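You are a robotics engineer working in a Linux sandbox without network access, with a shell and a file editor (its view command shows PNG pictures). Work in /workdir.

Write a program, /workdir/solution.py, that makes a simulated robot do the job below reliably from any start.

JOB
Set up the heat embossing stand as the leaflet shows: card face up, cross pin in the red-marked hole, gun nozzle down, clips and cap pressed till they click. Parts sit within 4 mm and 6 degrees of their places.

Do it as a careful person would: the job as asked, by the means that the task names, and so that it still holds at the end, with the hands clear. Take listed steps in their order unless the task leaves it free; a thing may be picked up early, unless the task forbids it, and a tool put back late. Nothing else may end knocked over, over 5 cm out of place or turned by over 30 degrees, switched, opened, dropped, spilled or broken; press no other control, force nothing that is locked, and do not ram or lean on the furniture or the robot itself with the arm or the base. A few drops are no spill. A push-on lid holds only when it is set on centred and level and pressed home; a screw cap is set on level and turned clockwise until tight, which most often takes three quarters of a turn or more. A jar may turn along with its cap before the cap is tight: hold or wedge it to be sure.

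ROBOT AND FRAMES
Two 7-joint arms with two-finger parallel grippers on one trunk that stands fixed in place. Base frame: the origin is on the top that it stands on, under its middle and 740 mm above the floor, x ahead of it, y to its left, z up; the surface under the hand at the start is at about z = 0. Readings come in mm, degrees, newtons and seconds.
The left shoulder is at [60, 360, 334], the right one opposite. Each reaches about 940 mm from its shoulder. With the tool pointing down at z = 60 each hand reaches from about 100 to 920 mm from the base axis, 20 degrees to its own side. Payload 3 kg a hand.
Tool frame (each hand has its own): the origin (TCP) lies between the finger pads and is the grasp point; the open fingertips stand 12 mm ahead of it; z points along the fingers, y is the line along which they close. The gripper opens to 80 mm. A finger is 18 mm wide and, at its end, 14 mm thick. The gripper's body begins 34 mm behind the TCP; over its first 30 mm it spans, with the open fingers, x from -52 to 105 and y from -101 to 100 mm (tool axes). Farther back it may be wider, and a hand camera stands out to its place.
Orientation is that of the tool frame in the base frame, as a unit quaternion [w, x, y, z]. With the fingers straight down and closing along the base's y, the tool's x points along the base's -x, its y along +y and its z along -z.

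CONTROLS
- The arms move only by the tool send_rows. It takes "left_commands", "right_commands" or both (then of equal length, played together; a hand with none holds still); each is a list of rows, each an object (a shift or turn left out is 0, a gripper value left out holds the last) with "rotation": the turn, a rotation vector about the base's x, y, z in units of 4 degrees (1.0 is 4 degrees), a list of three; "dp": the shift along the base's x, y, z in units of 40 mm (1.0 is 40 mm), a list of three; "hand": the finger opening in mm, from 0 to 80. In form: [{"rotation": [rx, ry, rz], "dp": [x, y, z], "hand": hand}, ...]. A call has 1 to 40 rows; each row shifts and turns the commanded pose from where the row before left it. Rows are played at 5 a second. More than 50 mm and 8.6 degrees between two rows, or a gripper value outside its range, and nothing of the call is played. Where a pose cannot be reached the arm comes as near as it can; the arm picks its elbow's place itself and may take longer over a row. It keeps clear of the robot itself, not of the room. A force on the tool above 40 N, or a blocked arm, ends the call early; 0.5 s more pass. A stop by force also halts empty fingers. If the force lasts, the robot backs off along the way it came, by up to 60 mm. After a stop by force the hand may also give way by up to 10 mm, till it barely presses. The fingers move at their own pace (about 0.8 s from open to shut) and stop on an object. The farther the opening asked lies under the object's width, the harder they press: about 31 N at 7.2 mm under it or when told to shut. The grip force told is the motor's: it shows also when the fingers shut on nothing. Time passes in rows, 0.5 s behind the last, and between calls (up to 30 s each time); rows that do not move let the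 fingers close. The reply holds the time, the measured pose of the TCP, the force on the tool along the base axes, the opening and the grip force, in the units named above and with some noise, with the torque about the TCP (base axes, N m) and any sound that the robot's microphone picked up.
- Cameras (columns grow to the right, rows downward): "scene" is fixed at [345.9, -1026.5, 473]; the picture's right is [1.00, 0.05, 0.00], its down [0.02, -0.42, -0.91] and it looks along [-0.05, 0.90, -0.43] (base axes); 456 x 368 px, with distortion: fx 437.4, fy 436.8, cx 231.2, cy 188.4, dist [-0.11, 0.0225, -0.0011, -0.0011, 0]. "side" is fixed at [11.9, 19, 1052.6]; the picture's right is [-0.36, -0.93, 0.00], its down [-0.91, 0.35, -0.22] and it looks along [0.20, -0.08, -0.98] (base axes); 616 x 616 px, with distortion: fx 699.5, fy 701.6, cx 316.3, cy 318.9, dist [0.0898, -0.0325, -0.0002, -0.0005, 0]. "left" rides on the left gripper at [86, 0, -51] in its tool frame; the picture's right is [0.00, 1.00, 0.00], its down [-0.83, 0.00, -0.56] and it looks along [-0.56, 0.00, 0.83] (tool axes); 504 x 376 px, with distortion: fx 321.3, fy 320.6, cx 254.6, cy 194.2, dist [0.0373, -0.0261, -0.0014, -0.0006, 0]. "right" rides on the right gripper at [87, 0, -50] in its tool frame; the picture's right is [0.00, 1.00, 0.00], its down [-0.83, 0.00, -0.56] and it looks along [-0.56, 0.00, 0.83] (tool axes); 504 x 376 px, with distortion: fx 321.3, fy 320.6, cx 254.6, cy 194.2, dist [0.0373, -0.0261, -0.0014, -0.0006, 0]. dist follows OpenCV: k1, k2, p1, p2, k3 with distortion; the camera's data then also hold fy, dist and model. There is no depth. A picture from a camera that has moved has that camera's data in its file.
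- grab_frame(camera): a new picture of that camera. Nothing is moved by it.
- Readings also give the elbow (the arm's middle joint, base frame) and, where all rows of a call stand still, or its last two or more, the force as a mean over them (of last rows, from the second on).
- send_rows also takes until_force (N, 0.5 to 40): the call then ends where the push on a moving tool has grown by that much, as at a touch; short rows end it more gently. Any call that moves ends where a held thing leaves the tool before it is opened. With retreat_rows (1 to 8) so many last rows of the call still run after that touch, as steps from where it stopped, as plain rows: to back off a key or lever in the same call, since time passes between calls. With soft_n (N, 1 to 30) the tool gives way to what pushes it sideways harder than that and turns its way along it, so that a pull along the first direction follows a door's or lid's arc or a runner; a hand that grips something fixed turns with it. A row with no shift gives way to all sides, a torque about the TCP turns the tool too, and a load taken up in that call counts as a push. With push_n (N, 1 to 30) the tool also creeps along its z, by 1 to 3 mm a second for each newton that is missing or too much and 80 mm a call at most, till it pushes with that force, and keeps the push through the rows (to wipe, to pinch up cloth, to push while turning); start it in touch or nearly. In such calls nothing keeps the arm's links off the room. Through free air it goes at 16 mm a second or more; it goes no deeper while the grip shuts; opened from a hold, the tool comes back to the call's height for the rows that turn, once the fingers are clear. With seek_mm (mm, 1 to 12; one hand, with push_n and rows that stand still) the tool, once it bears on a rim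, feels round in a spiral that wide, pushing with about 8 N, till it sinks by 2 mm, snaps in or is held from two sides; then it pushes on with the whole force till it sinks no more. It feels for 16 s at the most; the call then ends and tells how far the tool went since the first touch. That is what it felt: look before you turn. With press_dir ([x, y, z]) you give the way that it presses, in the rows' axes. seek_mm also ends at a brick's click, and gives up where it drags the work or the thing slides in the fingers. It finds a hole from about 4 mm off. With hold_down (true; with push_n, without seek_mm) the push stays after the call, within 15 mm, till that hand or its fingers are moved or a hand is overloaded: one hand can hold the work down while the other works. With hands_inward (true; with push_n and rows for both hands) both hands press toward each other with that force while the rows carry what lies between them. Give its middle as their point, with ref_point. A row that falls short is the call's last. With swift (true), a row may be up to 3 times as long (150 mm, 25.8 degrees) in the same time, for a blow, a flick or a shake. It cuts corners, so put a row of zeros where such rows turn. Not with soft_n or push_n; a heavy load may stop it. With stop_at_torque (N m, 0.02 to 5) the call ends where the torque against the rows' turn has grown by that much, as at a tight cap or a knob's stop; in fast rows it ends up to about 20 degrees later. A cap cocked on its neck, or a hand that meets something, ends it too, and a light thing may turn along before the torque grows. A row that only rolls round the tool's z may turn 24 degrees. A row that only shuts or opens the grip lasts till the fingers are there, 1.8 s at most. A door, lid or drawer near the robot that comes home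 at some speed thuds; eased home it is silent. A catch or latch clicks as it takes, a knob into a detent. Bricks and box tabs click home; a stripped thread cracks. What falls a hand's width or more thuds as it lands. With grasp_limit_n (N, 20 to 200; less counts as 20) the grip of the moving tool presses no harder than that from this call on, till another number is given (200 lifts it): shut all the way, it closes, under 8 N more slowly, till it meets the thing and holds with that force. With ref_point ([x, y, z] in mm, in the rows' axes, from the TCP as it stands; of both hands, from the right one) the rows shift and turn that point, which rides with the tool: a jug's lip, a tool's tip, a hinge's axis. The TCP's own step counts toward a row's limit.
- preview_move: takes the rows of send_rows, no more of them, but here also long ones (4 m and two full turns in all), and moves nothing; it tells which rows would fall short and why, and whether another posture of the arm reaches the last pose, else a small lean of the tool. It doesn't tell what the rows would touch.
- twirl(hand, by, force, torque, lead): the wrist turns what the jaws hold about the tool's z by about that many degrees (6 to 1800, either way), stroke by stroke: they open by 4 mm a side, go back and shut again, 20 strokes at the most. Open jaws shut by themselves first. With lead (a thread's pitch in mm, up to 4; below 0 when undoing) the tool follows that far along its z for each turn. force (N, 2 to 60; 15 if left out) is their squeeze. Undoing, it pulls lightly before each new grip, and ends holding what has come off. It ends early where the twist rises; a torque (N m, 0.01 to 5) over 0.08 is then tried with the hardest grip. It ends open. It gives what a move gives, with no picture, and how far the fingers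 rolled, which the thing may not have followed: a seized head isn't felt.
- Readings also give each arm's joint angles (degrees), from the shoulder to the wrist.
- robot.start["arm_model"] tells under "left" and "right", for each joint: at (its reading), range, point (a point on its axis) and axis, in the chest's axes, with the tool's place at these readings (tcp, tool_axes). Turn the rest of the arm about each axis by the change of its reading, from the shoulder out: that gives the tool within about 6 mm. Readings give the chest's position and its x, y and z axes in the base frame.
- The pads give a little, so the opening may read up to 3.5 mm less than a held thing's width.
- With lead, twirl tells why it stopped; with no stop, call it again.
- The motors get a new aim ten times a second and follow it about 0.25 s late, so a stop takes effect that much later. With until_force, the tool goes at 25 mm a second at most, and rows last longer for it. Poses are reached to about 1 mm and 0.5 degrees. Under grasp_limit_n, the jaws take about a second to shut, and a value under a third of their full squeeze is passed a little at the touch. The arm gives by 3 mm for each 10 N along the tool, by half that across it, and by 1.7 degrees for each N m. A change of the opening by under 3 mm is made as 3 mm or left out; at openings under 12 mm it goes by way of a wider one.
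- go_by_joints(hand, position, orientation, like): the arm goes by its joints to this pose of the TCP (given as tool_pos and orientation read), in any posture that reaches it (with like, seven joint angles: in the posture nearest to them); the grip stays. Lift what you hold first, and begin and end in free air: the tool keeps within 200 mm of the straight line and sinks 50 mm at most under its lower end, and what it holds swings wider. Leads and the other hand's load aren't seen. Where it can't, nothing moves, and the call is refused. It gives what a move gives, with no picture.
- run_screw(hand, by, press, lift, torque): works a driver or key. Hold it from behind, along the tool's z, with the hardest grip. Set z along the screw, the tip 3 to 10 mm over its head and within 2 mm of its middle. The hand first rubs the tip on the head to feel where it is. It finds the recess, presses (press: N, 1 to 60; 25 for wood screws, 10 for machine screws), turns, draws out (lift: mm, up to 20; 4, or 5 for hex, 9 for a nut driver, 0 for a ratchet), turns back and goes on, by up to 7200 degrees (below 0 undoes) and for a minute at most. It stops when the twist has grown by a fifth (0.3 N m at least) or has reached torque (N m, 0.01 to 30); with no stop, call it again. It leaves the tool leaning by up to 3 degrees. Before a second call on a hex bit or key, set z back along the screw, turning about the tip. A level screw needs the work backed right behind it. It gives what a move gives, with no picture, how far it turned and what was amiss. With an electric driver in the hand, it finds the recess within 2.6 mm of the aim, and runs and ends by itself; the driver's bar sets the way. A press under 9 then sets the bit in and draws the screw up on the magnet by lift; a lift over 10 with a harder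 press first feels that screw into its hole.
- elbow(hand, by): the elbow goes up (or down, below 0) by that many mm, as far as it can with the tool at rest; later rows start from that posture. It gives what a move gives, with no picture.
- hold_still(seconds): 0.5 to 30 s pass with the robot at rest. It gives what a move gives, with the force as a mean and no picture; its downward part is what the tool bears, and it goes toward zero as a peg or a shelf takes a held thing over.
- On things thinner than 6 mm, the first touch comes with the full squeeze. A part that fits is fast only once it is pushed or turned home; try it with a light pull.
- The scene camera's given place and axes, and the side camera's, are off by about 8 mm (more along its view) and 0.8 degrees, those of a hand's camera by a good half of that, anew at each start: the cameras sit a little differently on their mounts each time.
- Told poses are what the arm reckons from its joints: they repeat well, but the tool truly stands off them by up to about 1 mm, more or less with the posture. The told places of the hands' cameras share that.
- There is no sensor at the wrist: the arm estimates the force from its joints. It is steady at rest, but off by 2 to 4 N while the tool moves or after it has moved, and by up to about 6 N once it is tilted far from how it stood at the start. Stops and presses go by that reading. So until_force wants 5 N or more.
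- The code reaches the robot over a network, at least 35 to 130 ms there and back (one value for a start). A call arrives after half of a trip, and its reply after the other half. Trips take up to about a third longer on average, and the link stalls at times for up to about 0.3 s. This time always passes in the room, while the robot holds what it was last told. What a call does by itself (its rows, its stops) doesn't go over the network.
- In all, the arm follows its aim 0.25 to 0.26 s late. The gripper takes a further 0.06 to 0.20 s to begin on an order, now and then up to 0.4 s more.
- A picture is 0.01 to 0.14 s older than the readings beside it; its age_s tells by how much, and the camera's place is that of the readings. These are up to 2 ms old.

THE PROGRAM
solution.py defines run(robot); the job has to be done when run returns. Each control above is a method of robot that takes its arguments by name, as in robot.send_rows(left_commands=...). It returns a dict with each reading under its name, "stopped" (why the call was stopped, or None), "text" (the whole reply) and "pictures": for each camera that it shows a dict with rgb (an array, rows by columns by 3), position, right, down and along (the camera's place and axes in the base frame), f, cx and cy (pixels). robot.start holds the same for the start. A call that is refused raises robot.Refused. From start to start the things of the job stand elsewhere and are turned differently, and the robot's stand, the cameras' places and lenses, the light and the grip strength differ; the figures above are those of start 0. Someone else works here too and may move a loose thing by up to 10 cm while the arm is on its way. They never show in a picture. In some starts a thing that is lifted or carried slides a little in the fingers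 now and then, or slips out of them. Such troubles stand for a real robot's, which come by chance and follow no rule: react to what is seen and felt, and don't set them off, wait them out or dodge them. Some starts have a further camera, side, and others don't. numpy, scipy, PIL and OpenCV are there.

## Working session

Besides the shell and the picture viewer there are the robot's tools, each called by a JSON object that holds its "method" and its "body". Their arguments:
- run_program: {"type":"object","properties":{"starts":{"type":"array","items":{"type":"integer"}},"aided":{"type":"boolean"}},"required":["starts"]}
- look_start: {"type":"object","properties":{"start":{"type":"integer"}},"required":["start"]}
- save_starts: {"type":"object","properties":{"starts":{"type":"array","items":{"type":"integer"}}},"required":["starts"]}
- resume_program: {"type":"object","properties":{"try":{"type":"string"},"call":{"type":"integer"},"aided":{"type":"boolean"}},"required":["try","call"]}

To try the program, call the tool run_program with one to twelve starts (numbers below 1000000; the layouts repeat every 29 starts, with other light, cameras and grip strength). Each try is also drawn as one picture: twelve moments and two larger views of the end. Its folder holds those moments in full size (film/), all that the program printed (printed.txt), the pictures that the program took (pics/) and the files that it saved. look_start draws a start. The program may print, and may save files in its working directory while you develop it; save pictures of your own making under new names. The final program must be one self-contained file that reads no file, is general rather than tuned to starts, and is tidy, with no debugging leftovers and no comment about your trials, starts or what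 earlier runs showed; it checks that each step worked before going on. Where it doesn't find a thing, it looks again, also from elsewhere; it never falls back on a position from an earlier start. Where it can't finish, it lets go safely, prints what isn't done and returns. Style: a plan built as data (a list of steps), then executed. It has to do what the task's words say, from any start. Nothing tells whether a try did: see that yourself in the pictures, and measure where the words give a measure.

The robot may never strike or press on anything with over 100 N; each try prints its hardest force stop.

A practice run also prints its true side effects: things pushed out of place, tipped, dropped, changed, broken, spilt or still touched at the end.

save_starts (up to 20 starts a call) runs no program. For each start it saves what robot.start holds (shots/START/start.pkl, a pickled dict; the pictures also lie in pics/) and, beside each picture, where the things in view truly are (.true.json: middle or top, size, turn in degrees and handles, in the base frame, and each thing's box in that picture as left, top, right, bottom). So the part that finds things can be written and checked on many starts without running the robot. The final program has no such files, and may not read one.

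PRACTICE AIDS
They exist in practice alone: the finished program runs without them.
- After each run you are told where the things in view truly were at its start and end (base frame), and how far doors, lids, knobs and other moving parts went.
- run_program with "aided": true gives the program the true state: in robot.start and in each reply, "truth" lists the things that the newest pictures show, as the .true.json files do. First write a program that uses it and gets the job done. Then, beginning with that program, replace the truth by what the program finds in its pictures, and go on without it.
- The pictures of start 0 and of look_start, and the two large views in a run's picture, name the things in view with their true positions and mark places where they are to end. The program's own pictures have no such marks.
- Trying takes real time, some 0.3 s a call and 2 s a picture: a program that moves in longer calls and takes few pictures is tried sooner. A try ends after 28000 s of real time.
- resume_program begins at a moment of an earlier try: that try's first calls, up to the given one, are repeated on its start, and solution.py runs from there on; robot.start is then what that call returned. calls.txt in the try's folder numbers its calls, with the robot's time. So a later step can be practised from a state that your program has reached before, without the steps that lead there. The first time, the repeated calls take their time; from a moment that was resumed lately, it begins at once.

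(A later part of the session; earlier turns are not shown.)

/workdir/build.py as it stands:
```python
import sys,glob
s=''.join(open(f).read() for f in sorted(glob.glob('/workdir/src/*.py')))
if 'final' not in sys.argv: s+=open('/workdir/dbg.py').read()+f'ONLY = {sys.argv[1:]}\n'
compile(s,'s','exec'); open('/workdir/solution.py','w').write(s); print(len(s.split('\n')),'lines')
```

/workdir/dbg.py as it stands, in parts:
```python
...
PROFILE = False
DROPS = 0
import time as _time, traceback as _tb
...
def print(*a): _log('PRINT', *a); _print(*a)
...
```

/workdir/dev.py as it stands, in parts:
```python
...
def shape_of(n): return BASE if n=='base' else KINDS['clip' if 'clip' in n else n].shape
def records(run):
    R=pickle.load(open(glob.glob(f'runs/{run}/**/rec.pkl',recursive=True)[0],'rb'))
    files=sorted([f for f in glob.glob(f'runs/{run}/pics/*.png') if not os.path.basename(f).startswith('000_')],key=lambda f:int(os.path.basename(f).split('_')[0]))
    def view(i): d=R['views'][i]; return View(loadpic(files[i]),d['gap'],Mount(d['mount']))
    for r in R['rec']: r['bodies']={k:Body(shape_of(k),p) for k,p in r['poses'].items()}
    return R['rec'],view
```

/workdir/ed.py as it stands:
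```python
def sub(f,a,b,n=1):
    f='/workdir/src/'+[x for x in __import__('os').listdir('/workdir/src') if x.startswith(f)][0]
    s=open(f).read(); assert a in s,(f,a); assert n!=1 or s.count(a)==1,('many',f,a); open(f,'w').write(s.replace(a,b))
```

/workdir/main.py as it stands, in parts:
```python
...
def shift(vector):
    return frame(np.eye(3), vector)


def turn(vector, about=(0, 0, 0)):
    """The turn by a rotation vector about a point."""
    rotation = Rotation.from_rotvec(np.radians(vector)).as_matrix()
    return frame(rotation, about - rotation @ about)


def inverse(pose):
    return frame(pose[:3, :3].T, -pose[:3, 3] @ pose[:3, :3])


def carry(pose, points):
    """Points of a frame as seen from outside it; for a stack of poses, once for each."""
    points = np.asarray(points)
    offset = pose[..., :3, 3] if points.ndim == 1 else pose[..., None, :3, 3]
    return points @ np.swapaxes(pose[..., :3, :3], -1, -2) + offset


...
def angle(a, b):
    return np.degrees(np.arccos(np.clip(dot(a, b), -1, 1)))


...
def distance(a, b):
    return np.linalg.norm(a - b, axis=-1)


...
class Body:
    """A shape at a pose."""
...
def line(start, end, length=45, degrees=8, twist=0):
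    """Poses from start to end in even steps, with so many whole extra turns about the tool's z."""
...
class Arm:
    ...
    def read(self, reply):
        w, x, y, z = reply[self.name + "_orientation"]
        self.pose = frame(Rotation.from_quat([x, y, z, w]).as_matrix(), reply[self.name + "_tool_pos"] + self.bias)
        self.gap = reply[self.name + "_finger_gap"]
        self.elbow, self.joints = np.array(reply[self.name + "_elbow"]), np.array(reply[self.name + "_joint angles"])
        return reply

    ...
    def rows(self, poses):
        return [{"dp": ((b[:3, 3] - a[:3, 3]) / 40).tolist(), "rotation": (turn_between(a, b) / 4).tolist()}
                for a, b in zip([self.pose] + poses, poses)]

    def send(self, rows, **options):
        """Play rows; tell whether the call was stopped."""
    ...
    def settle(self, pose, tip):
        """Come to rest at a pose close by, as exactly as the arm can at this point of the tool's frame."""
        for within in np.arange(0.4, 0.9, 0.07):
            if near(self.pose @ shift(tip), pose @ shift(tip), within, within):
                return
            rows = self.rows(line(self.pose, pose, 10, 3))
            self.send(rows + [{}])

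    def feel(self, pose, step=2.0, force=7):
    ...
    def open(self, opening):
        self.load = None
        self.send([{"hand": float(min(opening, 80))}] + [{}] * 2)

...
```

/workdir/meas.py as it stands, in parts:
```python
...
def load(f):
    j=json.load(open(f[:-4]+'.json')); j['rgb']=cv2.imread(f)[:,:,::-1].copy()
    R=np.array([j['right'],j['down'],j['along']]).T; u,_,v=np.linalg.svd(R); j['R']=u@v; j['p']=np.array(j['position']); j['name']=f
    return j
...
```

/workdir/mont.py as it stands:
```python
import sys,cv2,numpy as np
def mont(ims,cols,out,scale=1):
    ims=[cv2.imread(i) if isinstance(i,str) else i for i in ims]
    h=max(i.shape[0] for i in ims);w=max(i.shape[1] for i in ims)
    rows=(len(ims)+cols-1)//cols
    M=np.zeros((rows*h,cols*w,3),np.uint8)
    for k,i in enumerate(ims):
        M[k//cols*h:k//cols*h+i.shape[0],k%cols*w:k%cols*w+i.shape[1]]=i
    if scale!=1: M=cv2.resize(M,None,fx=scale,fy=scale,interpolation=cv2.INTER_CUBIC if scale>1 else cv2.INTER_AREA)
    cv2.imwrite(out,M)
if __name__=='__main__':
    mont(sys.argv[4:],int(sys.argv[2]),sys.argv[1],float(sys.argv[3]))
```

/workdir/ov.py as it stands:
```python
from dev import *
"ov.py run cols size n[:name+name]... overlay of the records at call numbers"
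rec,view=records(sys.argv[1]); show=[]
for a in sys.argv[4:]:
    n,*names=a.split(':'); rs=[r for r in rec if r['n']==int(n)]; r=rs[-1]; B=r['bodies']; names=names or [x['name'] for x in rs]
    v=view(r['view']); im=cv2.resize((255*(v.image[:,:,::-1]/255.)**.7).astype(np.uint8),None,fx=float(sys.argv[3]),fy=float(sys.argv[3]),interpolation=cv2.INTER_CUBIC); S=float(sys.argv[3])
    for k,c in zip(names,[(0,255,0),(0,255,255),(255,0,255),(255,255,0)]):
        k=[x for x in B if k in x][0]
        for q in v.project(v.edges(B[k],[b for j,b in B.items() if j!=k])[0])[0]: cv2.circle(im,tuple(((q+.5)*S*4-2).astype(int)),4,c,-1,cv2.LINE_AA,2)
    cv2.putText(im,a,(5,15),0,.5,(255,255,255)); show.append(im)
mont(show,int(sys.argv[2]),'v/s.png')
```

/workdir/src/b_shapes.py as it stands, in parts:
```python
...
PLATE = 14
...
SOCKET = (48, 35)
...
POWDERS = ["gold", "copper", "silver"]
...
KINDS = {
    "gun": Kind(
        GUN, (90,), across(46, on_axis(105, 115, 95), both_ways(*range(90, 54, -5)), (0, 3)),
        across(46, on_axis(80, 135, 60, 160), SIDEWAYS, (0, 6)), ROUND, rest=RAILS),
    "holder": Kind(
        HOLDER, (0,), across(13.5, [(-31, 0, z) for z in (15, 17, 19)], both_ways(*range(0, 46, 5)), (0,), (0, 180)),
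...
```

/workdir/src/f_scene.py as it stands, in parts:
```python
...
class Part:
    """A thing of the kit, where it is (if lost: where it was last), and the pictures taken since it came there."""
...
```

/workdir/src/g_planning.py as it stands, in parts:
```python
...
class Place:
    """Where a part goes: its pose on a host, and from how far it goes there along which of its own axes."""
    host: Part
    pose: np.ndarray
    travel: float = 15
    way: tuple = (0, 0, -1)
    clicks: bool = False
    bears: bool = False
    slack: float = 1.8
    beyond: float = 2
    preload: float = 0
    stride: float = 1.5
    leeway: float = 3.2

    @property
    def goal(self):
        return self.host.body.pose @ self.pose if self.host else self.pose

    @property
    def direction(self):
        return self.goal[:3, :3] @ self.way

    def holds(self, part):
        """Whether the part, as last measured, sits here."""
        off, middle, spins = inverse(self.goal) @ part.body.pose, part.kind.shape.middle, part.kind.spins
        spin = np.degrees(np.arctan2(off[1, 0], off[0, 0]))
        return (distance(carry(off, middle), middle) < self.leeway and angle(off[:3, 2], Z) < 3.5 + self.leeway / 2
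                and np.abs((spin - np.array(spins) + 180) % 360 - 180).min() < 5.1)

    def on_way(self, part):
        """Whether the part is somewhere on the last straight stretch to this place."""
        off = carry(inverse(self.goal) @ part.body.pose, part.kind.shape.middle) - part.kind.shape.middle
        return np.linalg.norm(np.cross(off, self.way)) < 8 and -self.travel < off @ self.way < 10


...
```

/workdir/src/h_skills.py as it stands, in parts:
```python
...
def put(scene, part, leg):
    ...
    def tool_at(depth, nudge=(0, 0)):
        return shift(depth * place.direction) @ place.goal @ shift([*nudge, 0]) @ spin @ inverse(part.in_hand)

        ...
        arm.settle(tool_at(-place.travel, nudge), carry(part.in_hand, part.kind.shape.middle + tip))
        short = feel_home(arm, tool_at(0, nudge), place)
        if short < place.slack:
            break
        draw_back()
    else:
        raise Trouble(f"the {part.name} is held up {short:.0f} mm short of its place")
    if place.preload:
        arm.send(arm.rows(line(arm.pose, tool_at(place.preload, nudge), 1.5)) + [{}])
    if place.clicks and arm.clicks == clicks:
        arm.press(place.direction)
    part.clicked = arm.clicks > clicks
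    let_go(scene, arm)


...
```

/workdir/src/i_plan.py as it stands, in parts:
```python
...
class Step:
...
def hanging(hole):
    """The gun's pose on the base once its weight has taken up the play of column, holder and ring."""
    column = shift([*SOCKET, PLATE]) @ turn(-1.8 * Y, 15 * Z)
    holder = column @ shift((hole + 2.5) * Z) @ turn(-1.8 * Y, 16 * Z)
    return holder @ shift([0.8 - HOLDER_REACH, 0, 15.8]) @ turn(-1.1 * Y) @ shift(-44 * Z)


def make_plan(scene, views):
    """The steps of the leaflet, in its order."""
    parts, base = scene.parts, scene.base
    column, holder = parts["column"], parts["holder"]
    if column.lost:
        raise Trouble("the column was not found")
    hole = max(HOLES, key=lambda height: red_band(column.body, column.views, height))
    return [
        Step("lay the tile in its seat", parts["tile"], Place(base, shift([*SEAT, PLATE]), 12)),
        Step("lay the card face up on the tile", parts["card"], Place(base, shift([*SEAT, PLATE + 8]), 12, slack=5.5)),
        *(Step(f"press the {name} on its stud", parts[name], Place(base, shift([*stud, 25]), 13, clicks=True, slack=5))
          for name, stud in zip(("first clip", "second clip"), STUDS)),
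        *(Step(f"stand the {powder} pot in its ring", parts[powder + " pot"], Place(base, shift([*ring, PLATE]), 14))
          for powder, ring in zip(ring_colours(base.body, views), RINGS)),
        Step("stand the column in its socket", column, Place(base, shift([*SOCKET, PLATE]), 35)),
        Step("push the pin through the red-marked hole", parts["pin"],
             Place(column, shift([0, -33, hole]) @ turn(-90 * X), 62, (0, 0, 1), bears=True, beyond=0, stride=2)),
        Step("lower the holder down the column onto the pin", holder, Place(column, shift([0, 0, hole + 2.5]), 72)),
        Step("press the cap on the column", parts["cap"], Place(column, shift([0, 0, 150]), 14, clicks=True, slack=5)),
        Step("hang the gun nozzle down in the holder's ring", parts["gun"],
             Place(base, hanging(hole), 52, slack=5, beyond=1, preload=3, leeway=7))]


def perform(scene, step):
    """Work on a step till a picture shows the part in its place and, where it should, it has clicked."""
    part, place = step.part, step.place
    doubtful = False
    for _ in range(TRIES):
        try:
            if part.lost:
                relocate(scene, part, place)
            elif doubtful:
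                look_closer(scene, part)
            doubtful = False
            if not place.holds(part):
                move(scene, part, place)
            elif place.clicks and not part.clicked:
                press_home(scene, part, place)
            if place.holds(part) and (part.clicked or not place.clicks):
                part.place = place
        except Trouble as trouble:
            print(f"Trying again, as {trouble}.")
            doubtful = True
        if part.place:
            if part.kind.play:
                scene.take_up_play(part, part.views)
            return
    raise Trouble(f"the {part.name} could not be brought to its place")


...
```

```bash
cd /workdir && for s in 9 17 8 5 14; do grep -v "elbow" runs/041_start$s/log.txt | awk '/leg pin/&&!/STAGE/{f=1} /leg holder/{f=0} f' | grep -v "leg pin\|refine" | sed 's/lean[^|]*|/|/g' | cut -c1-130; echo; done; python3 ov.py 041_start8 2 1.1 474:gun 631:gun; cp v/s.png v/s1.png;  python3 ov.py 041_start17 2 1.1 328:silver 342:silver; python3 -c "
import cv2,numpy as np
cv2.imwrite('v/s.png',np.vstack([cv2.imread('v/s1.png'),cv2.imread('v/s.png')]))"
```

```text
[324 412] shut 16.4 [23. 36. 15. 117. -39. 52. -23.] [503. 22. 47. -38.]
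[328 417] load pin e[1. -0.4 -0.2] lean 90.3/91 0.70
[328 417] track base e[1.4 0.1 -0.5] | column e[1.5 -0.1 -0.2] |
[330 419] settle [0. -0.1 -0. ] [57. 62. 15. 56. -50. 84. -2.] [695. 37. 80. -8.]
[331 426] short 1.0
[335 430] track base e[1.3 -0.2 -0.6] | column e[1.4 -0.1 -0.2] |
[335 430] confirm ok pin e[0.5 0.5 -0.2] lean 90.4/93 0.72

[419 552] shut 16.3 [18. 31. -0. 124. -15. 49. -15.] [477. 12. 50. -19.]
[423 557] load pin e[0.6 2.6 -0.7] lean 90.0/92 0.65
[423 557] track base e[0.4 2.1 -1. ] | column e[0.2 2.3 -0.7] |
[425 560] settle [0.1 0.1 0.2] [40. 42. 16. 89. -26. 74. -24.] [614. 16. 72. -31.]
[426 566] short 0.4
[430 570] track base e[0.6 2. -1.1] | column e[0.8 2.2 -0.8] |
[430 570] confirm ok pin e[0.8 3.3 -0.3] lean 89.9/93 0.78

[387 480] shut 16.5 [5. 34. 11. 119. 2. 52. 16.] [500. 8. 53. 12.]
[391 485] load pin e[-0.8 -0.6 -0.1] lean 89.9/91 0.75
[391 485] track base e[-0.9 -0.7 -0.3] | column e[-1.3 -0.4 -0. ] |
[393 488] settle [-0.1 -0. 0.5] [39. 47. 24. 84. -44. 76. -7.] [627. 26. 69. -19.]
[394 495] short 1.2
[398 498] track base e[-0.7 -0.9 -0.1] | column e[-0.8 -0.4 0.2] |
[398 498] confirm ok pin e[-1.5 -0.5 0.5] lean 90.5/93 0.71

[356 460] shut 16.3 [25. 23. -2. 140. -39. 37. -24.] [389. 27. 36. -39.]
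[360 464] load pin e[1.2 -0.1 -0.2] lean 90.2/91 0.76
[360 464] track base e[1.4 -0.2 -0.5] | column e[1. 0.3 -0.2] |
[363 468] settle [-0.2 0.3 -0.1] [44. 37. 14. 97. -24. 71. -21.] [589. 15. 70. -28.]
[364 475] short 0.1
[368 479] track base e[1.3 -0.3 -0.5] | column e[0.7 -0.8 -0.2] |
[368 479] confirm ok pin e[1.3 -0.5 -0. ] lean 90.3/93 0.78

[311 409] shut 16.3 [40. 31. -7. 126. -28. 41. -32.] [467. 24. 43. -40.]
[315 414] load pin e[1.2 -1.9 -1.6] lean 89.2/91 0.83
[315 414] track base e[0.5 -1. -0.6] | column e[0.5 -0.8 -0.3] |
[316 416] settle [0.1 -0.2 0.4] [62. 51. -0. 74. -34. 74. -6.] [661. 33. 74. -10.]
[317 423] short 1.3
[321 427] track base e[0.7 -1.2 -0.4] | column e[0.3 -1.1 -0.1] |
[321 427] confirm ok pin e[0.6 -0.7 -0.4] lean 90.8/93 0.68
```

View /workdir/v/s.png

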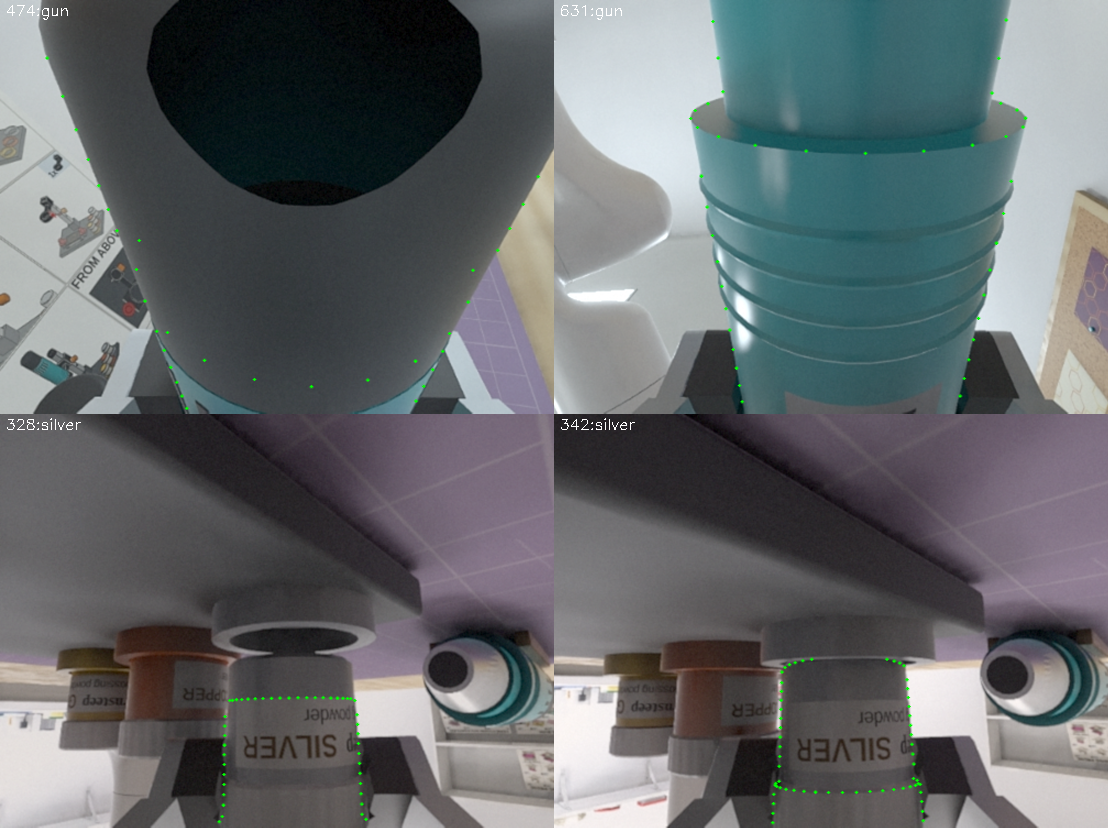

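```bash
cd /workdir && python3 - <<'E'
from ed import sub
sub('g','''    """Where a part goes: its pose on a host, and from how far it goes there along which of its own axes."""''',
'''    """Where a part goes: its pose on a host, and from how far it goes there along which of its own axes.

    The hand aims beyond the pose and is content within the slack; it then presses on by the preload, or till
    the part clicks. The leeway says how far off the part may be measured, across its way and along it.
    A part that bears others is never drawn out again.
    """''')
sub('g','    leeway: float = 3.2\n','    leeway: tuple = (3.2, 3.2)\n')
sub('g','''    def holds(self, part):
        """Whether the part, as last measured, sits here."""
        off, middle, spins = inverse(self.goal) @ part.body.pose, part.kind.shape.middle, part.kind.spins
        spin = np.degrees(np.arctan2(off[1, 0], off[0, 0]))
        return (distance(carry(off, middle), middle) < self.leeway and angle(off[:3, 2], Z) < 3.5 + self.leeway / 2
                and np.abs((spin - np.array(spins) + 180) % 360 - 180).min() < 5.1)

    def on_way(self, part):
        """Whether the part is somewhere on the last straight stretch to this place."""
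        off = carry(inverse(self.goal) @ part.body.pose, part.kind.shape.middle) - part.kind.shape.middle
        return np.linalg.norm(np.cross(off, self.way)) < 8 and -self.travel < off @ self.way < 10
''','''    def offset(self, part):
        """How far the part's middle is off, across the way and along it."""
        off = carry(inverse(self.goal), part.body.middle) - part.kind.shape.middle
        return np.linalg.norm(np.cross(off, self.way)), off @ self.way

    def holds(self, part):
        """Whether the part, as last measured, sits here."""
        off = inverse(self.goal) @ part.body.pose
        spin = np.degrees(np.arctan2(off[1, 0], off[0, 0]))
        return (all(np.abs(self.offset(part)) < self.leeway) and angle(off[:3, 2], Z) < 2 + self.leeway[0]
                and np.abs((spin - np.array(part.kind.spins) + 180) % 360 - 180).min() < 5.1)

    def on_way(self, part):
        """Whether the part is somewhere on the last straight stretch to this place."""
        aside, along = self.offset(part)
        return aside < 8 and -self.travel < along < 10
''')
s=open('src/i_plan.py').read()
a=s.index('        Step("stand the column'); b=s.index('\n\n\ndef perform')
s=s[:a]+'''        Step("stand the column in its socket", column, Place(base, shift([*SOCKET, PLATE]), 35, leeway=(6, 3.5))),
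        Step("push the pin through the red-marked hole", parts["pin"],
             Place(column, shift([0, -33, hole]) @ turn(-90 * X), 62, (0, 0, 1), bears=True, beyond=0.6, stride=2,
                   leeway=(8, 2.6))),
        Step("lower the holder down the column onto the pin", holder,
             Place(column, shift([0, 0, hole + 2.5]), 72, leeway=(6, 4))),
        Step("press the cap on the column", parts["cap"],
             Place(column, shift([0, 0, 150]), 14, clicks=True, slack=5, leeway=(6, 3.5))),
        Step("hang the gun nozzle down in the holder's ring", parts["gun"],
             Place(base, hanging(hole), 52, slack=10, beyond=1, preload=3, leeway=(7, 5)))]'''+s[b:]
open('src/i_plan.py','w').write(s)
sub('h','''        arm.send(arm.rows(line(arm.pose, tool_at(place.preload, nudge), 1.5)) + [{}])''',
'''        arm.send(arm.rows(line(arm.pose, tool_at(place.preload - max(short - 1, 0), nudge), 1.5)) + [{}])''')
sub('e','''            rows = self.rows(line(self.pose, pose, 10, 3))
            self.send(rows + [{}])
''','''            if self.send(self.rows(line(self.pose, pose, 4, 2)) + [{}], until_force=12):
                return
''')
E
cat > t18.py <<'E'
from dev import *
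"measured offsets of placed parts at confirm"
import collections; D=collections.defaultdict(list)
main.ring_colours=lambda *a:POWDERS; main.red_band=lambda b,v,h:h==87
for d in sorted(glob.glob('runs/04[1-9]_start*')+glob.glob('runs/039_start*')):
    R=pickle.load(open(d+'/rec.pkl','rb'))['rec']
    sc=types.SimpleNamespace(parts={n:Part(n,k,lost=False) for key,k in KINDS.items() for n in (['first clip','second clip'] if key=='clip' else [key])},base=Part('base',None))
    plan={s.part.name:s for s in make_plan(sc,[])}
    for r in R:
        if r['tag']!='confirm' or r['name'] not in r['poses']: continue
        for k,p in r['poses'].items(): (sc.base if k=='base' else sc.parts[k]).body=Body(shape_of(k),p)
        s=plan[r['name']]; o=s.place.offset(s.part)
        if o[0]<12 and abs(o[1])<12: off=inverse(s.place.goal)@s.part.body.pose; D[r['name'].split()[-1]].append((*o,angle(off[:3,2],Z),np.degrees(np.arcsin(off[1,0])),s.place.holds(s.part)))
for k,v in D.items(): v=np.array(v); print(k,len(v),'fail',(v[:,4]==0).sum(),'across',np.percentile(v[:,0],[50,90,100]).round(1),'along',np.percentile(v[:,1],[0,10,50,90,100]).round(1),'lean',np.percentile(v[:,2],[50,90,100]).round(1),'spin',np.percentile(abs(v[:,3]),[90,100]).round(1))
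E
python3 t18.py
```

```text
tile 35 fail 0 across [0.5 1.2 1.5] along [-1.6 -0.1  0.2  0.5  1. ] lean [0.2 0.5 2. ] spin [0.6 0.8]
card 35 fail 0 across [0.8 1.5 1.9] along [-2.3 -1.9 -1.1  0.2  0.8] lean [0.9 1.7 2.1] spin [0.6 1.4]
clip 70 fail 0 across [0.4 1.2 1.7] along [-1.7 -1.1 -0.6  0.1  0.6] lean [0.4 0.7 1.1] spin [89.7 90. ]
pot 108 fail 0 across [0.6 1.  1.4] along [-1.7 -1.1 -0.6  0.   0.6] lean [0.5 1.2 3.1] spin [70.2 80.3]
column 40 fail 0 across [2.2 3.4 3.7] along [-1.3 -0.6  0.   0.1  1.1] lean [1.4 2.2 3. ] spin [1.1 2.1]
pin 64 fail 3 across [0.7 1.3 2.5] along [-3.3 -1.8 -0.3  0.5  1.7] lean [1.9 7.6 8.7] spin [88.2 89.8]
holder 34 fail 0 across [0.5 0.9 1.1] along [-0.5  0.3  1.3  2.5  2.9] lean [1.7 2.1 2.9] spin [0.5 0.6]
cap 34 fail 0 across [0.5 1.5 2.3] along [-0.9 -0.7  0.1  0.8  1.4] lean [0.6 1.8 3.6] spin [89.6 89.9]
gun 35 fail 0 across [0.8 1.2 1.5] along [-0.7 -0.3  0.4  0.8  1. ] lean [1.4 1.8 2.1] spin [89.2 89.8]
```

```bash
cd /workdir && sed -i 's/^DROPS = 0/DROPS = 3/; s/^DROP_POOL = .*/DROP_POOL = ["cap", "holder", "gun", "column"]/' dbg.py && python3 build.py
```

```text
2040 lines
```

{"method": "run_program", "body": {"starts": [6,7,9,10,14,15], "aided": true}}

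```text
start 6: the program ran to its end; ended at 980 s after 731 calls; force stops 0; side effects: none; picture: runs/042_start6/film.png
truly, at the start (base frame, mm): gold powder pot middle [183.0, -25.0, 17.0], turned -88.0 degrees; copper powder pot middle [305.0, -9.0, 28.0], turned 4.0 degrees; silver powder pot middle [237.0, -109.0, 28.0], turned -34.0 degrees; white tile middle [545.0, 177.0, 13.0], turned 83.0 degrees; powdered card middle [380.0, 205.0, 20.0], turned -90.0 degrees; square column middle [490.0, 85.0, 88.0], turned -90.0 degrees; cross pin middle [405.0, -288.0, 18.0], turned 152.0 degrees; holder arm middle [372.0, 95.0, 25.0], turned -90.0 degrees; cordless heat gun middle [496.0, -360.0, 32.0], turned -180.0 degrees; red clip middle [175.0, 185.0, 9.0], turned 174.0 degrees; red clip middle [167.0, 269.0, 9.0], turned -29.0 degrees; column cap middle [136.0, 56.0, 8.0], turned 49.0 degrees; heat stand leaflet middle [676.0, -143.0, 133.0], turned -92.0 degrees; stand base middle [430.0, -100.0, 31.0], turned -90.0 degrees; purple project board middle [385.0, -100.0, 16.0], turned -90.0 degrees; napkin middle [431.0, 461.0, 27.0], its own corners [[329.0, 567.0, 45.0], [367.0, 430.0, 0.0], [522.0, 365.0, 8.0], [581.0, 446.0, 15.0]], 23% lying open
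truly, at the end (base frame, mm): gold powder pot middle [381.0, -186.0, 42.0], turned 76.0 degrees; copper powder pot middle [430.0, -186.0, 42.0], turned -26.0 degrees; silver powder pot middle [480.0, -186.0, 42.0], turned -54.0 degrees; white tile middle [402.0, -65.0, 27.0], turned 90.0 degrees; powdered card middle [403.0, -65.0, 33.0], turned -90.0 degrees; square column middle [476.0, -65.0, 102.0], turned -90.0 degrees; cross pin middle [476.0, -70.0, 110.0], turned 0.0 degrees; holder arm middle [432.0, -64.0, 126.0], turned -90.0 degrees; cordless heat gun middle [496.0, -360.0, 32.0], turned -180.0 degrees; red clip middle [402.0, -11.0, 44.0], turned 144.0 degrees; red clip middle [402.0, -117.0, 44.0], turned -5.0 degrees; column cap middle [571.0, -48.0, 14.0], turned 173.0 degrees
Trying again, as the gold pot has left the fingers.
Trying again, as the column has left the fingers.
Trying again, as the holder has left the fingers.
Trying again, as the cap has left the fingers.
Trying again, as the cap is held up 10 mm short of its place.
Trying again, as no grip on the cap leaves the hand enough room.
Trying again, as no grip on the cap leaves the hand enough room.
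Trying again, as no grip on the cap leaves the hand enough room.
Trying again, as no grip on the cap leaves the hand enough room.
Trying again, as no grip on the cap leaves the hand enough room.
Trying again, as no grip on the cap leaves the hand enough room.
Stopping, as the cap could not be brought to its place.
Not done: press the cap on the column; hang the gun nozzle down in the holder's ring

start 7: the program ran to its end; ended at 842 s after 600 calls; force stops 3, the hardest at 56 N; side effects: none; picture: runs/042_start7/film.png
truly, at the start (base frame, mm): gold powder pot middle [280.0, -94.0, 28.0], turned -147.0 degrees; copper powder pot middle [197.0, -83.0, 19.0], turned -136.0 degrees; silver powder pot middle [245.0, -240.0, 28.0], turned 90.0 degrees; white tile middle [504.0, 207.0, 13.0], turned -20.0 degrees; powdered card middle [380.0, 155.0, 20.0], turned -90.0 degrees; square column middle [490.0, 35.0, 88.0], turned -90.0 degrees; cross pin middle [405.0, -338.0, 18.0], turned 152.0 degrees; holder arm middle [372.0, 45.0, 25.0], turned -90.0 degrees; cordless heat gun middle [496.0, -410.0, 32.0], turned -180.0 degrees; red clip middle [163.0, 141.0, 9.0], turned -28.0 degrees; red clip middle [237.0, 217.0, 18.0], turned 135.0 degrees; column cap middle [209.0, 31.0, 13.0], turned 145.0 degrees; stand base middle [430.0, -150.0, 31.0], turned -90.0 degrees; heat stand leaflet middle [674.0, -102.0, 133.0], turned -87.0 degrees; purple project board middle [385.0, -150.0, 16.0], turned -90.0 degrees; napkin middle [431.0, 411.0, 27.0], its own corners [[329.0, 517.0, 45.0], [367.0, 380.0, 0.0], [522.0, 315.0, 8.0], [581.0, 396.0, 15.0]], 23% lying open
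truly, at the end (base frame, mm): gold powder pot middle [380.0, -237.0, 42.0], turned -147.0 degrees; copper powder pot middle [430.0, -236.0, 42.0], turned -82.0 degrees; silver powder pot middle [480.0, -235.0, 42.0], turned 165.0 degrees; white tile middle [402.0, -115.0, 27.0], turned -90.0 degrees; powdered card middle [402.0, -115.0, 33.0], turned -89.0 degrees; square column middle [476.0, -115.0, 102.0], turned -90.0 degrees; cross pin middle [476.0, -120.0, 110.0], turned -1.0 degrees; holder arm middle [432.0, -115.0, 126.0], turned -90.0 degrees; cordless heat gun middle [397.0, -115.0, 175.0], turned 168.0 degrees; red clip middle [402.0, -62.0, 44.0], turned -59.0 degrees; red clip middle [402.0, -168.0, 44.0], turned 124.0 degrees; column cap middle [474.0, -115.0, 181.0], turned 68.0 degrees
Trying again, as the column has left the fingers.
Trying again, as the holder has left the fingers.
Trying again, as the left arm was stopped on its way.
Trying again, as the left arm was stopped on its way.
Trying again, as the left arm was stopped on its way.
Trying again, as the holder is not where it was.
Trying again, as the gun has left the fingers.
The stand is set up.

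start 9: the program ran to its end; ended at 707 s after 500 calls; force stops 0; side effects: none; picture: runs/042_start9/film.png
truly, at the start (base frame, mm): gold powder pot middle [306.0, -118.0, 28.0], turned -153.0 degrees; copper powder pot middle [228.0, -202.0, 28.0], turned 12.0 degrees; silver powder pot middle [201.0, -264.0, 23.0], turned 148.0 degrees; white tile middle [537.0, 160.0, 13.0], turned 28.0 degrees; powdered card middle [380.0, 105.0, 20.0], turned -90.0 degrees; square column middle [490.0, -15.0, 88.0], turned -90.0 degrees; cross pin middle [406.0, -388.0, 18.0], turned 152.0 degrees; holder arm middle [395.0, -19.0, 25.0], turned 66.0 degrees; cordless heat gun middle [496.0, -460.0, 32.0], turned -180.0 degrees; red clip middle [227.0, 121.0, 18.0], turned -69.0 degrees; red clip middle [299.0, 196.0, 16.0], turned -140.0 degrees; column cap middle [242.0, -81.0, 17.0], turned -69.0 degrees; heat stand leaflet middle [676.0, -253.0, 133.0], turned -89.0 degrees; stand base middle [430.0, -200.0, 31.0], turned -90.0 degrees; purple project board middle [385.0, -200.0, 16.0], turned -90.0 degrees; napkin middle [431.0, 361.0, 27.0], its own corners [[329.0, 467.0, 45.0], [367.0, 330.0, 0.0], [522.0, 266.0, 8.0], [581.0, 347.0, 15.0]], 23% lying open
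truly, at the end (base frame, mm): gold powder pot middle [381.0, -286.0, 42.0], turned -93.0 degrees; copper powder pot middle [431.0, -286.0, 42.0], turned 103.0 degrees; silver powder pot middle [481.0, -286.0, 42.0], turned -94.0 degrees; white tile middle [403.0, -165.0, 27.0], turned 90.0 degrees; powdered card middle [403.0, -165.0, 33.0], turned -90.0 degrees; square column middle [476.0, -164.0, 102.0], turned -90.0 degrees; cross pin middle [477.0, -171.0, 110.0], turned 0.0 degrees; holder arm middle [432.0, -165.0, 126.0], turned -90.0 degrees; cordless heat gun middle [496.0, -460.0, 32.0], turned -180.0 degrees; red clip middle [402.0, -112.0, 44.0], turned -120.0 degrees; red clip middle [402.0, -218.0, 44.0], turned -66.0 degrees; column cap middle [434.0, -164.0, 134.0], turned -54.0 degrees; heat stand leaflet middle [676.0, -253.0, 133.0], turned -89.0 degrees
Trying again, as the holder has left the fingers.
Trying again, as the cap is not where it was.
Trying again, as the cap has left the fingers.
Trying again, as the cap is not where it was.
Trying again, as no grip on the cap leaves the hand enough room.
Trying again, as no grip on the cap leaves the hand enough room.
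Trying again, as no grip on the cap leaves the hand enough room.
Trying again, as no grip on the cap leaves the hand enough room.
Trying again, as no grip on the cap leaves the hand enough room.
Stopping, as the cap could not be brought to its place.
Not done: press the cap on the column; hang the gun nozzle down in the holder's ring

start 10: the program ran to its end; ended at 922 s after 730 calls; force stops 0; side effects: none; picture: runs/042_start10/film.png
truly, at the start (base frame, mm): gold powder pot middle [242.0, -170.0, 28.0], turned -24.0 degrees; copper powder pot middle [177.0, -101.0, 17.0], turned 104.0 degrees; silver powder pot middle [297.0, -147.0, 28.0], turned 94.0 degrees; white tile middle [474.0, 159.0, 13.0], turned 95.0 degrees; powdered card middle [380.0, 205.0, 20.0], turned -90.0 degrees; square column middle [490.0, 85.0, 88.0], turned -90.0 degrees; cross pin middle [405.0, -288.0, 18.0], turned 152.0 degrees; holder arm middle [372.0, 95.0, 25.0], turned -90.0 degrees; cordless heat gun middle [496.0, -360.0, 32.0], turned -180.0 degrees; red clip middle [242.0, 254.0, 18.0], turned -178.0 degrees; red clip middle [309.0, 244.0, 18.0], turned -90.0 degrees; column cap middle [319.0, -24.0, 17.0], turned -126.0 degrees; stand base middle [430.0, -100.0, 31.0], turned -90.0 degrees; heat stand leaflet middle [672.0, -71.0, 133.0], turned -92.0 degrees; purple project board middle [385.0, -100.0, 16.0], turned -90.0 degrees; napkin middle [431.0, 461.0, 27.0], its own corners [[329.0, 567.0, 45.0], [367.0, 430.0, 0.0], [522.0, 365.0, 8.0], [581.0, 446.0, 15.0]], 23% lying open
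truly, at the end (base frame, mm): gold powder pot middle [380.0, -186.0, 42.0], turned -3.0 degrees; copper powder pot middle [430.0, -186.0, 42.0], turned 141.0 degrees; silver powder pot middle [481.0, -186.0, 42.0], turned 74.0 degrees; white tile middle [403.0, -65.0, 27.0], turned 90.0 degrees; powdered card middle [402.0, -65.0, 33.0], turned -90.0 degrees; square column middle [478.0, -64.0, 102.0], turned -90.0 degrees; cross pin middle [478.0, -68.0, 110.0], turned 19.0 degrees; holder arm middle [396.0, 104.0, 32.0], turned -163.0 degrees; cordless heat gun middle [496.0, -360.0, 32.0], turned -180.0 degrees; red clip middle [402.0, -118.0, 44.0], turned 142.0 degrees; red clip middle [402.0, -12.0, 44.0], turned -110.0 degrees; column cap middle [319.0, -24.0, 17.0], turned -126.0 degrees
Trying again, as the column has left the fingers.
Trying again, as the holder has left the fingers.
Trying again, as the holder is not where it was.
Trying again, as the holder is not where it was.
Trying again, as the holder is not where it was.
Trying again, as the holder is not where it was.
Trying again, as the holder is not where it was.
Trying again, as the holder is not where it was.
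Trying again, as the holder is not where it was.
Stopping, as the holder could not be brought to its place.
Not done: lower the holder down the column onto the pin; press the cap on the column; hang the gun nozzle down in the holder's ring

start 14: the program ran to its end; ended at 744 s after 529 calls; force stops 0; side effects: none; picture: runs/042_start14/film.png
truly, at the start (base frame, mm): gold powder pot middle [199.0, -58.0, 19.0], turned 164.0 degrees; copper powder pot middle [297.0, -55.0, 28.0], turned -56.0 degrees; silver powder pot middle [230.0, -137.0, 28.0], turned -144.0 degrees; white tile middle [552.0, 151.0, 13.0], turned -139.0 degrees; powdered card middle [380.0, 155.0, 20.0], turned -90.0 degrees; square column middle [490.0, 35.0, 88.0], turned -90.0 degrees; cross pin middle [405.0, -338.0, 18.0], turned 152.0 degrees; holder arm middle [372.0, 45.0, 25.0], turned -90.0 degrees; cordless heat gun middle [496.0, -410.0, 32.0], turned -180.0 degrees; red clip middle [271.0, 206.0, 18.0], turned 14.0 degrees; red clip middle [213.0, 92.0, 16.0], turned 115.0 degrees; column cap middle [236.0, 0.0, 17.0], turned 41.0 degrees; heat stand leaflet middle [671.0, -180.0, 133.0], turned -92.0 degrees; stand base middle [430.0, -150.0, 31.0], turned -90.0 degrees; purple project board middle [385.0, -150.0, 16.0], turned -90.0 degrees; napkin middle [431.0, 411.0, 27.0], its own corners [[329.0, 517.0, 45.0], [367.0, 380.0, 0.0], [522.0, 315.0, 8.0], [581.0, 396.0, 15.0]], 23% lying open
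truly, at the end (base frame, mm): gold powder pot middle [381.0, -235.0, 42.0], turned 135.0 degrees; copper powder pot middle [431.0, -236.0, 42.0], turned -77.0 degrees; silver powder pot middle [480.0, -236.0, 42.0], turned -44.0 degrees; white tile middle [403.0, -114.0, 27.0], turned -90.0 degrees; powdered card middle [403.0, -114.0, 32.0], turned -90.0 degrees; square column middle [478.0, -115.0, 102.0], turned -90.0 degrees; cross pin middle [478.0, -120.0, 110.0], turned 6.0 degrees; holder arm middle [448.0, -103.0, 46.0], turned -23.0 degrees; cordless heat gun middle [496.0, -410.0, 32.0], turned -180.0 degrees; red clip middle [402.0, -168.0, 44.0], turned -36.0 degrees; red clip middle [402.0, -62.0, 44.0], turned 55.0 degrees; column cap middle [236.0, 0.0, 17.0], turned 41.0 degrees; heat stand leaflet middle [671.0, -180.0, 133.0], turned -92.0 degrees
Trying again, as the holder has left the fingers.
Trying again, as the holder is not where it was.
Trying again, as the holder is not where it was.
Trying again, as the holder is not where it was.
Trying again, as the holder is not where it was.
Trying again, as the holder is not where it was.
Trying again, as the holder is not where it was.
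Trying again, as the holder is not where it was.
Stopping, as the holder could not be brought to its place.
Not done: lower the holder down the column onto the pin; press the cap on the column; hang the gun nozzle down in the holder's ring

start 15: the program ran to its end; ended at 914 s after 781 calls; force stops 0; side effects: none; picture: runs/042_start15/film.png
truly, at the start (base frame, mm): gold powder pot middle [140.0, 6.0, 19.0], turned -85.0 degrees; copper powder pot middle [309.0, -203.0, 28.0], turned -73.0 degrees; silver powder pot middle [245.0, -18.0, 28.0], turned 140.0 degrees; white tile middle [380.0, 296.0, 12.0], turned 96.0 degrees; powdered card middle [380.0, 205.0, 20.0], turned -90.0 degrees; square column middle [490.0, 85.0, 88.0], turned -90.0 degrees; cross pin middle [406.0, -288.0, 18.0], turned 152.0 degrees; holder arm middle [372.0, 95.0, 25.0], turned -90.0 degrees; cordless heat gun middle [496.0, -360.0, 32.0], turned -180.0 degrees; red clip middle [170.0, 197.0, 9.0], turned -132.0 degrees; red clip middle [303.0, 259.0, 18.0], turned 52.0 degrees; column cap middle [227.0, 43.0, 17.0], turned -88.0 degrees; heat stand leaflet middle [670.0, -125.0, 133.0], turned -92.0 degrees; stand base middle [430.0, -100.0, 31.0], turned -90.0 degrees; purple project board middle [385.0, -100.0, 16.0], turned -90.0 degrees; napkin middle [431.0, 461.0, 27.0], its own corners [[329.0, 567.0, 45.0], [367.0, 430.0, 0.0], [522.0, 366.0, 8.0], [581.0, 447.0, 15.0]], 23% lying open
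truly, at the end (base frame, mm): gold powder pot middle [380.0, -185.0, 42.0], turned -75.0 degrees; copper powder pot middle [431.0, -186.0, 42.0], turned -92.0 degrees; silver powder pot middle [481.0, -185.0, 42.0], turned 110.0 degrees; white tile middle [403.0, -64.0, 27.0], turned 90.0 degrees; powdered card middle [403.0, -65.0, 33.0], turned -90.0 degrees; square column middle [476.0, -64.0, 102.0], turned -90.0 degrees; cross pin middle [476.0, -68.0, 110.0], turned 174.0 degrees; holder arm middle [429.0, -65.0, 158.0], turned -90.0 degrees; cordless heat gun middle [496.0, -360.0, 32.0], turned -180.0 degrees; red clip middle [402.0, -12.0, 44.0], turned -161.0 degrees; red clip middle [402.0, -118.0, 44.0], turned 21.0 degrees; column cap middle [227.0, 43.0, 17.0], turned -88.0 degrees
Trying again, as the column has left the fingers.
Trying again, as the holder has left the fingers.
Trying again, as the holder was not found.
Trying again, as the holder was not found.
Trying again, as the holder was not found.
Trying again, as the holder was not found.
Trying again, as the holder was not found.
Trying again, as the holder was not found.
Trying again, as the holder was not found.
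Stopping, as the holder could not be brought to its place.
Not done: lower the holder down the column onto the pin; press the cap on the column; hang the gun nozzle down in the holder's ring
```

```bash
cd /workdir && for s in 6:cap 9:cap 7:holder 10:holder 14:holder 15:holder; do n=${s%:*}; p=${s#*:}; echo "== $n"; grep -v "elbow\|settle\|wiggle\|feel\|track\|joints" runs/042_start$n/log.txt | awk "/forced drop $p/{f=1} f" | cut -c1-150 | awk '!/load|short/ || n++<3' | head -$([ $n = 7 -o $n = 6 -o $n = 9 ] && echo 17 || echo 6); done; python3 - <<'E'
import cv2
from mont import mont
import glob
mont([cv2.resize(cv2.imread(sorted(glob.glob(f'runs/042_start{s}/film/*.png'))[-1]),None,fx=1,fy=1) for s in (6,9,10,14,15)],3,'v/s.png'); print(cv2.imread('v/s.png').shape)
E
```

```text
== 6
[451 591] PRINT forced drop cap [136. 55. 79.]
[455 598] PRINT Trying again, as the cap has left the fingers.
[467 614] find cap e[-0.5 -0.3 0.9] lean 97.6/84
[467 614] leg cap right [39. 127. 22.] tilt 20 cam 99 -> [474. -59. 178.] tilt 80 cam -73 2.2s
[467 614] leg cap right [39. 127. 22.] tilt 20 cam 99 -> [474. -59. 178.] tilt 80 cam -73 2.7s
[468 614] preview_move right hand would fall short = row 19, 20, 21, 22, 23 (row 19: the arm would meet the robot's body; short by 84.0 mm and 0.0 deg
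[469 614] preview_move right hand would fall short = row 17, 18, 19, 20, 21, 22, 23 (row 17: the arm would meet the other arm; short by 13.0 mm and 3.
[471 614] preview_move right hand would fall short = row 23, 24, 25, 26, 27, 28, 29, 30, 31, 32, 33, 34, 35 (row 23: the arm would meet the other arm;
[476 614] leg cap right [39. 127. 22.] tilt 20 cam 99 -> [479. -72. 178.] tilt 80 cam 113 2.3s
[476 614] leg cap right [39. 127. 22.] tilt 20 cam 99 -> [479. -72. 178.] tilt 80 cam 113 2.7s
[485 614] leg cap right [39. 127. 22.] tilt 20 cam 99 -> [471. -61. 178.] tilt 80 cam -42 2.3s
[485 614] leg cap right [39. 127. 22.] tilt 20 cam 99 -> [471. -61. 178.] tilt 80 cam -42 2.7s
[494 614] leg cap right [39. 127. 22.] tilt 20 cam 99 -> [478. -58. 178.] tilt 80 cam -103 2.4s
[494 614] leg cap right [39. 127. 22.] tilt 20 cam 99 -> [478. -58. 178.] tilt 80 cam -103 2.9s
[503 614] leg cap right [39. 127. 22.] tilt 20 cam 99 -> [475. -72. 178.] tilt 80 cam 84 2.4s
[503 614] leg cap right [39. 127. 22.] tilt 20 cam 99 -> [475. -72. 178.] tilt 80 cam 84 2.9s
[511 614] leg cap right [39. 127. 22.] tilt 20 cam 99 -> [470. -64. 178.] tilt 81 cam -10 2.2s
== 9
[413 546] PRINT forced drop cap [436. -164. 210.]
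[417 552] PRINT Trying again, as the cap has left the fingers.
[432 572] find cap e[67.6 -99.8 -87.8] lean 72.0/3
[432 572] leg cap right [512. -264. 49.] tilt 28 cam -167 -> [475. -165. 191.] tilt 49 cam -68 0.6s
[438 584] refine NO cap e[67.6 -99.8 -87.8] lean 72.0/3 0.08 3
[438 584] PRINT Trying again, as the cap is not where it was.
[450 600] find cap e[40.7 -4. -103.2] lean 0.0/3
[450 600] PRINT Trying again, as no grip on the cap leaves the hand enough room.
[458 622] confirm ok cap e[41.6 -3.7 -94.4] lean 2.3/3 0.49
[458 622] PRINT Trying again, as no grip on the cap leaves the hand enough room.
[466 639] confirm ok cap e[41.4 -3.5 -94.4] lean 2.3/3 0.59
[466 639] PRINT Trying again, as no grip on the cap leaves the hand enough room.
[474 655] confirm ok cap e[41.6 -3.5 -94.4] lean 2.3/3 0.63
[474 655] PRINT Trying again, as no grip on the cap leaves the hand enough room.
[482 672] confirm NO cap e[41.6 -3.5 -94.4] lean 2.3/3 0.16
[498 693] find cap e[42.2 -4.6 -103.6] lean 0.0/3
[498 693] PRINT Trying again, as no grip on the cap leaves the hand enough room.
== 7
[366 488] PRINT forced drop holder [478. -115. 209.]
[370 494] PRINT Trying again, as the holder has left the fingers.
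[382 511] find holder e[8.8 0.4 -119.5] lean 8.8/15 yaw -0.7/-90
[382 511] leg holder left [407. -114. 60.] tilt 12 cam 39 -> [402. -113. 131.] tilt 20 cam 39 0.2s
[382 511] leg holder left [407. -114. 60.] tilt 12 cam 39 -> [402. -113. 131.] tilt 20 cam 39 0.3s
[386 520] STOPPED stopped in row 17 (left hand): the force on the tool passed its limit at 56 N (the readings are from after the stop); the commanded 
[386 520] PRINT Trying again, as the left arm was stopped on its way.
[394 528] confirm NO holder e[7.8 0.4 -120.5] lean 8.8/6 yaw -0.7/-90 0.27
[410 554] find holder e[8.1 1.1 -119.5] lean 7.5/6 yaw 0.7/-90
[410 554] leg holder left [407. -114. 60.] tilt 13 cam 40 -> [402. -115. 131.] tilt 20 cam 40 0.2s
[410 554] leg holder left [407. -114. 60.] tilt 13 cam 40 -> [402. -115. 131.] tilt 20 cam 40 0.3s
[414 561] STOPPED stopped in row 8 (left hand): the force on the tool passed its limit at 45 N (the readings are from after the stop); the commanded p
[414 561] PRINT Trying again, as the left arm was stopped on its way.
[422 570] confirm NO holder e[8.1 1.1 -116.5] lean 7.5/5 yaw 0.7/-90 0.29
[438 596] find holder e[7.9 2.2 -116.7] lean 7.5/5 yaw 3.0/-90
[438 596] leg holder left [407. -114. 60.] tilt 15 cam 42 -> [401. -115. 131.] tilt 21 cam 41 0.2s
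[438 596] leg holder left [407. -114. 60.] tilt 15 cam 42 -> [401. -115. 131.] tilt 21 cam 41 0.3s
== 10
[422 532] PRINT forced drop holder [447. 14. 209.]
[423 534] send_rows heard = thud 0.6 0.0
[426 538] PRINT Trying again, as the holder has left the fingers.
[442 561] find holder lost
[478 598] find holder e[39.6 -170.3 21. ] lean 13.3/90 yaw -1.0/-163
[478 598] leg holder left [405. -66. 64.] tilt 9 cam 160 -> [403. -65. 132.] tilt 20 cam 161 0.2s
== 14
[370 496] PRINT forced drop holder [463. -75. 209.]
[374 503] PRINT Trying again, as the holder has left the fingers.
[386 519] find holder e[-12. -11.7 4. ] lean 0.0/12 yaw 0.4/-23
[386 519] leg holder left [404. -115. 50.] tilt 20 cam 40 -> [403. -116. 128.] tilt 20 cam 40 0.3s
[386 519] leg holder left [404. -115. 50.] tilt 20 cam 40 -> [403. -116. 128.] tilt 20 cam 40 0.3s
[392 532] refine NO holder e[-12. -11.7 4. ] lean 0.0/12 yaw 0.4/-23 0.18 3
== 15
[410 493] PRINT forced drop holder [479. -65. 185.]
[414 499] PRINT Trying again, as the holder has left the fingers.
[430 519] find holder lost
[466 553] find holder lost
[466 553] PRINT Trying again, as the holder was not found.
[482 578] find holder lost
(800, 1920, 3)
```

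```bash
cd /workdir && cat > t19.py <<'E'
from dev import *
show=[]
for run,n in (('042_start14',386),('042_start9',432),('042_start7',382),('042_start10',442)):
    rec,view=records(run); r=[r for r in rec if r['n']==n][0]
    for k in (2,1,0): v=view(r['view']-k); show.append(cv2.resize((255*(v.image[:,:,::-1]/255.)**.7).astype(np.uint8),None,fx=.9,fy=.9))
mont(show,3,'v/s.png')
E
python3 t19.py
```

```text
(no output)
```

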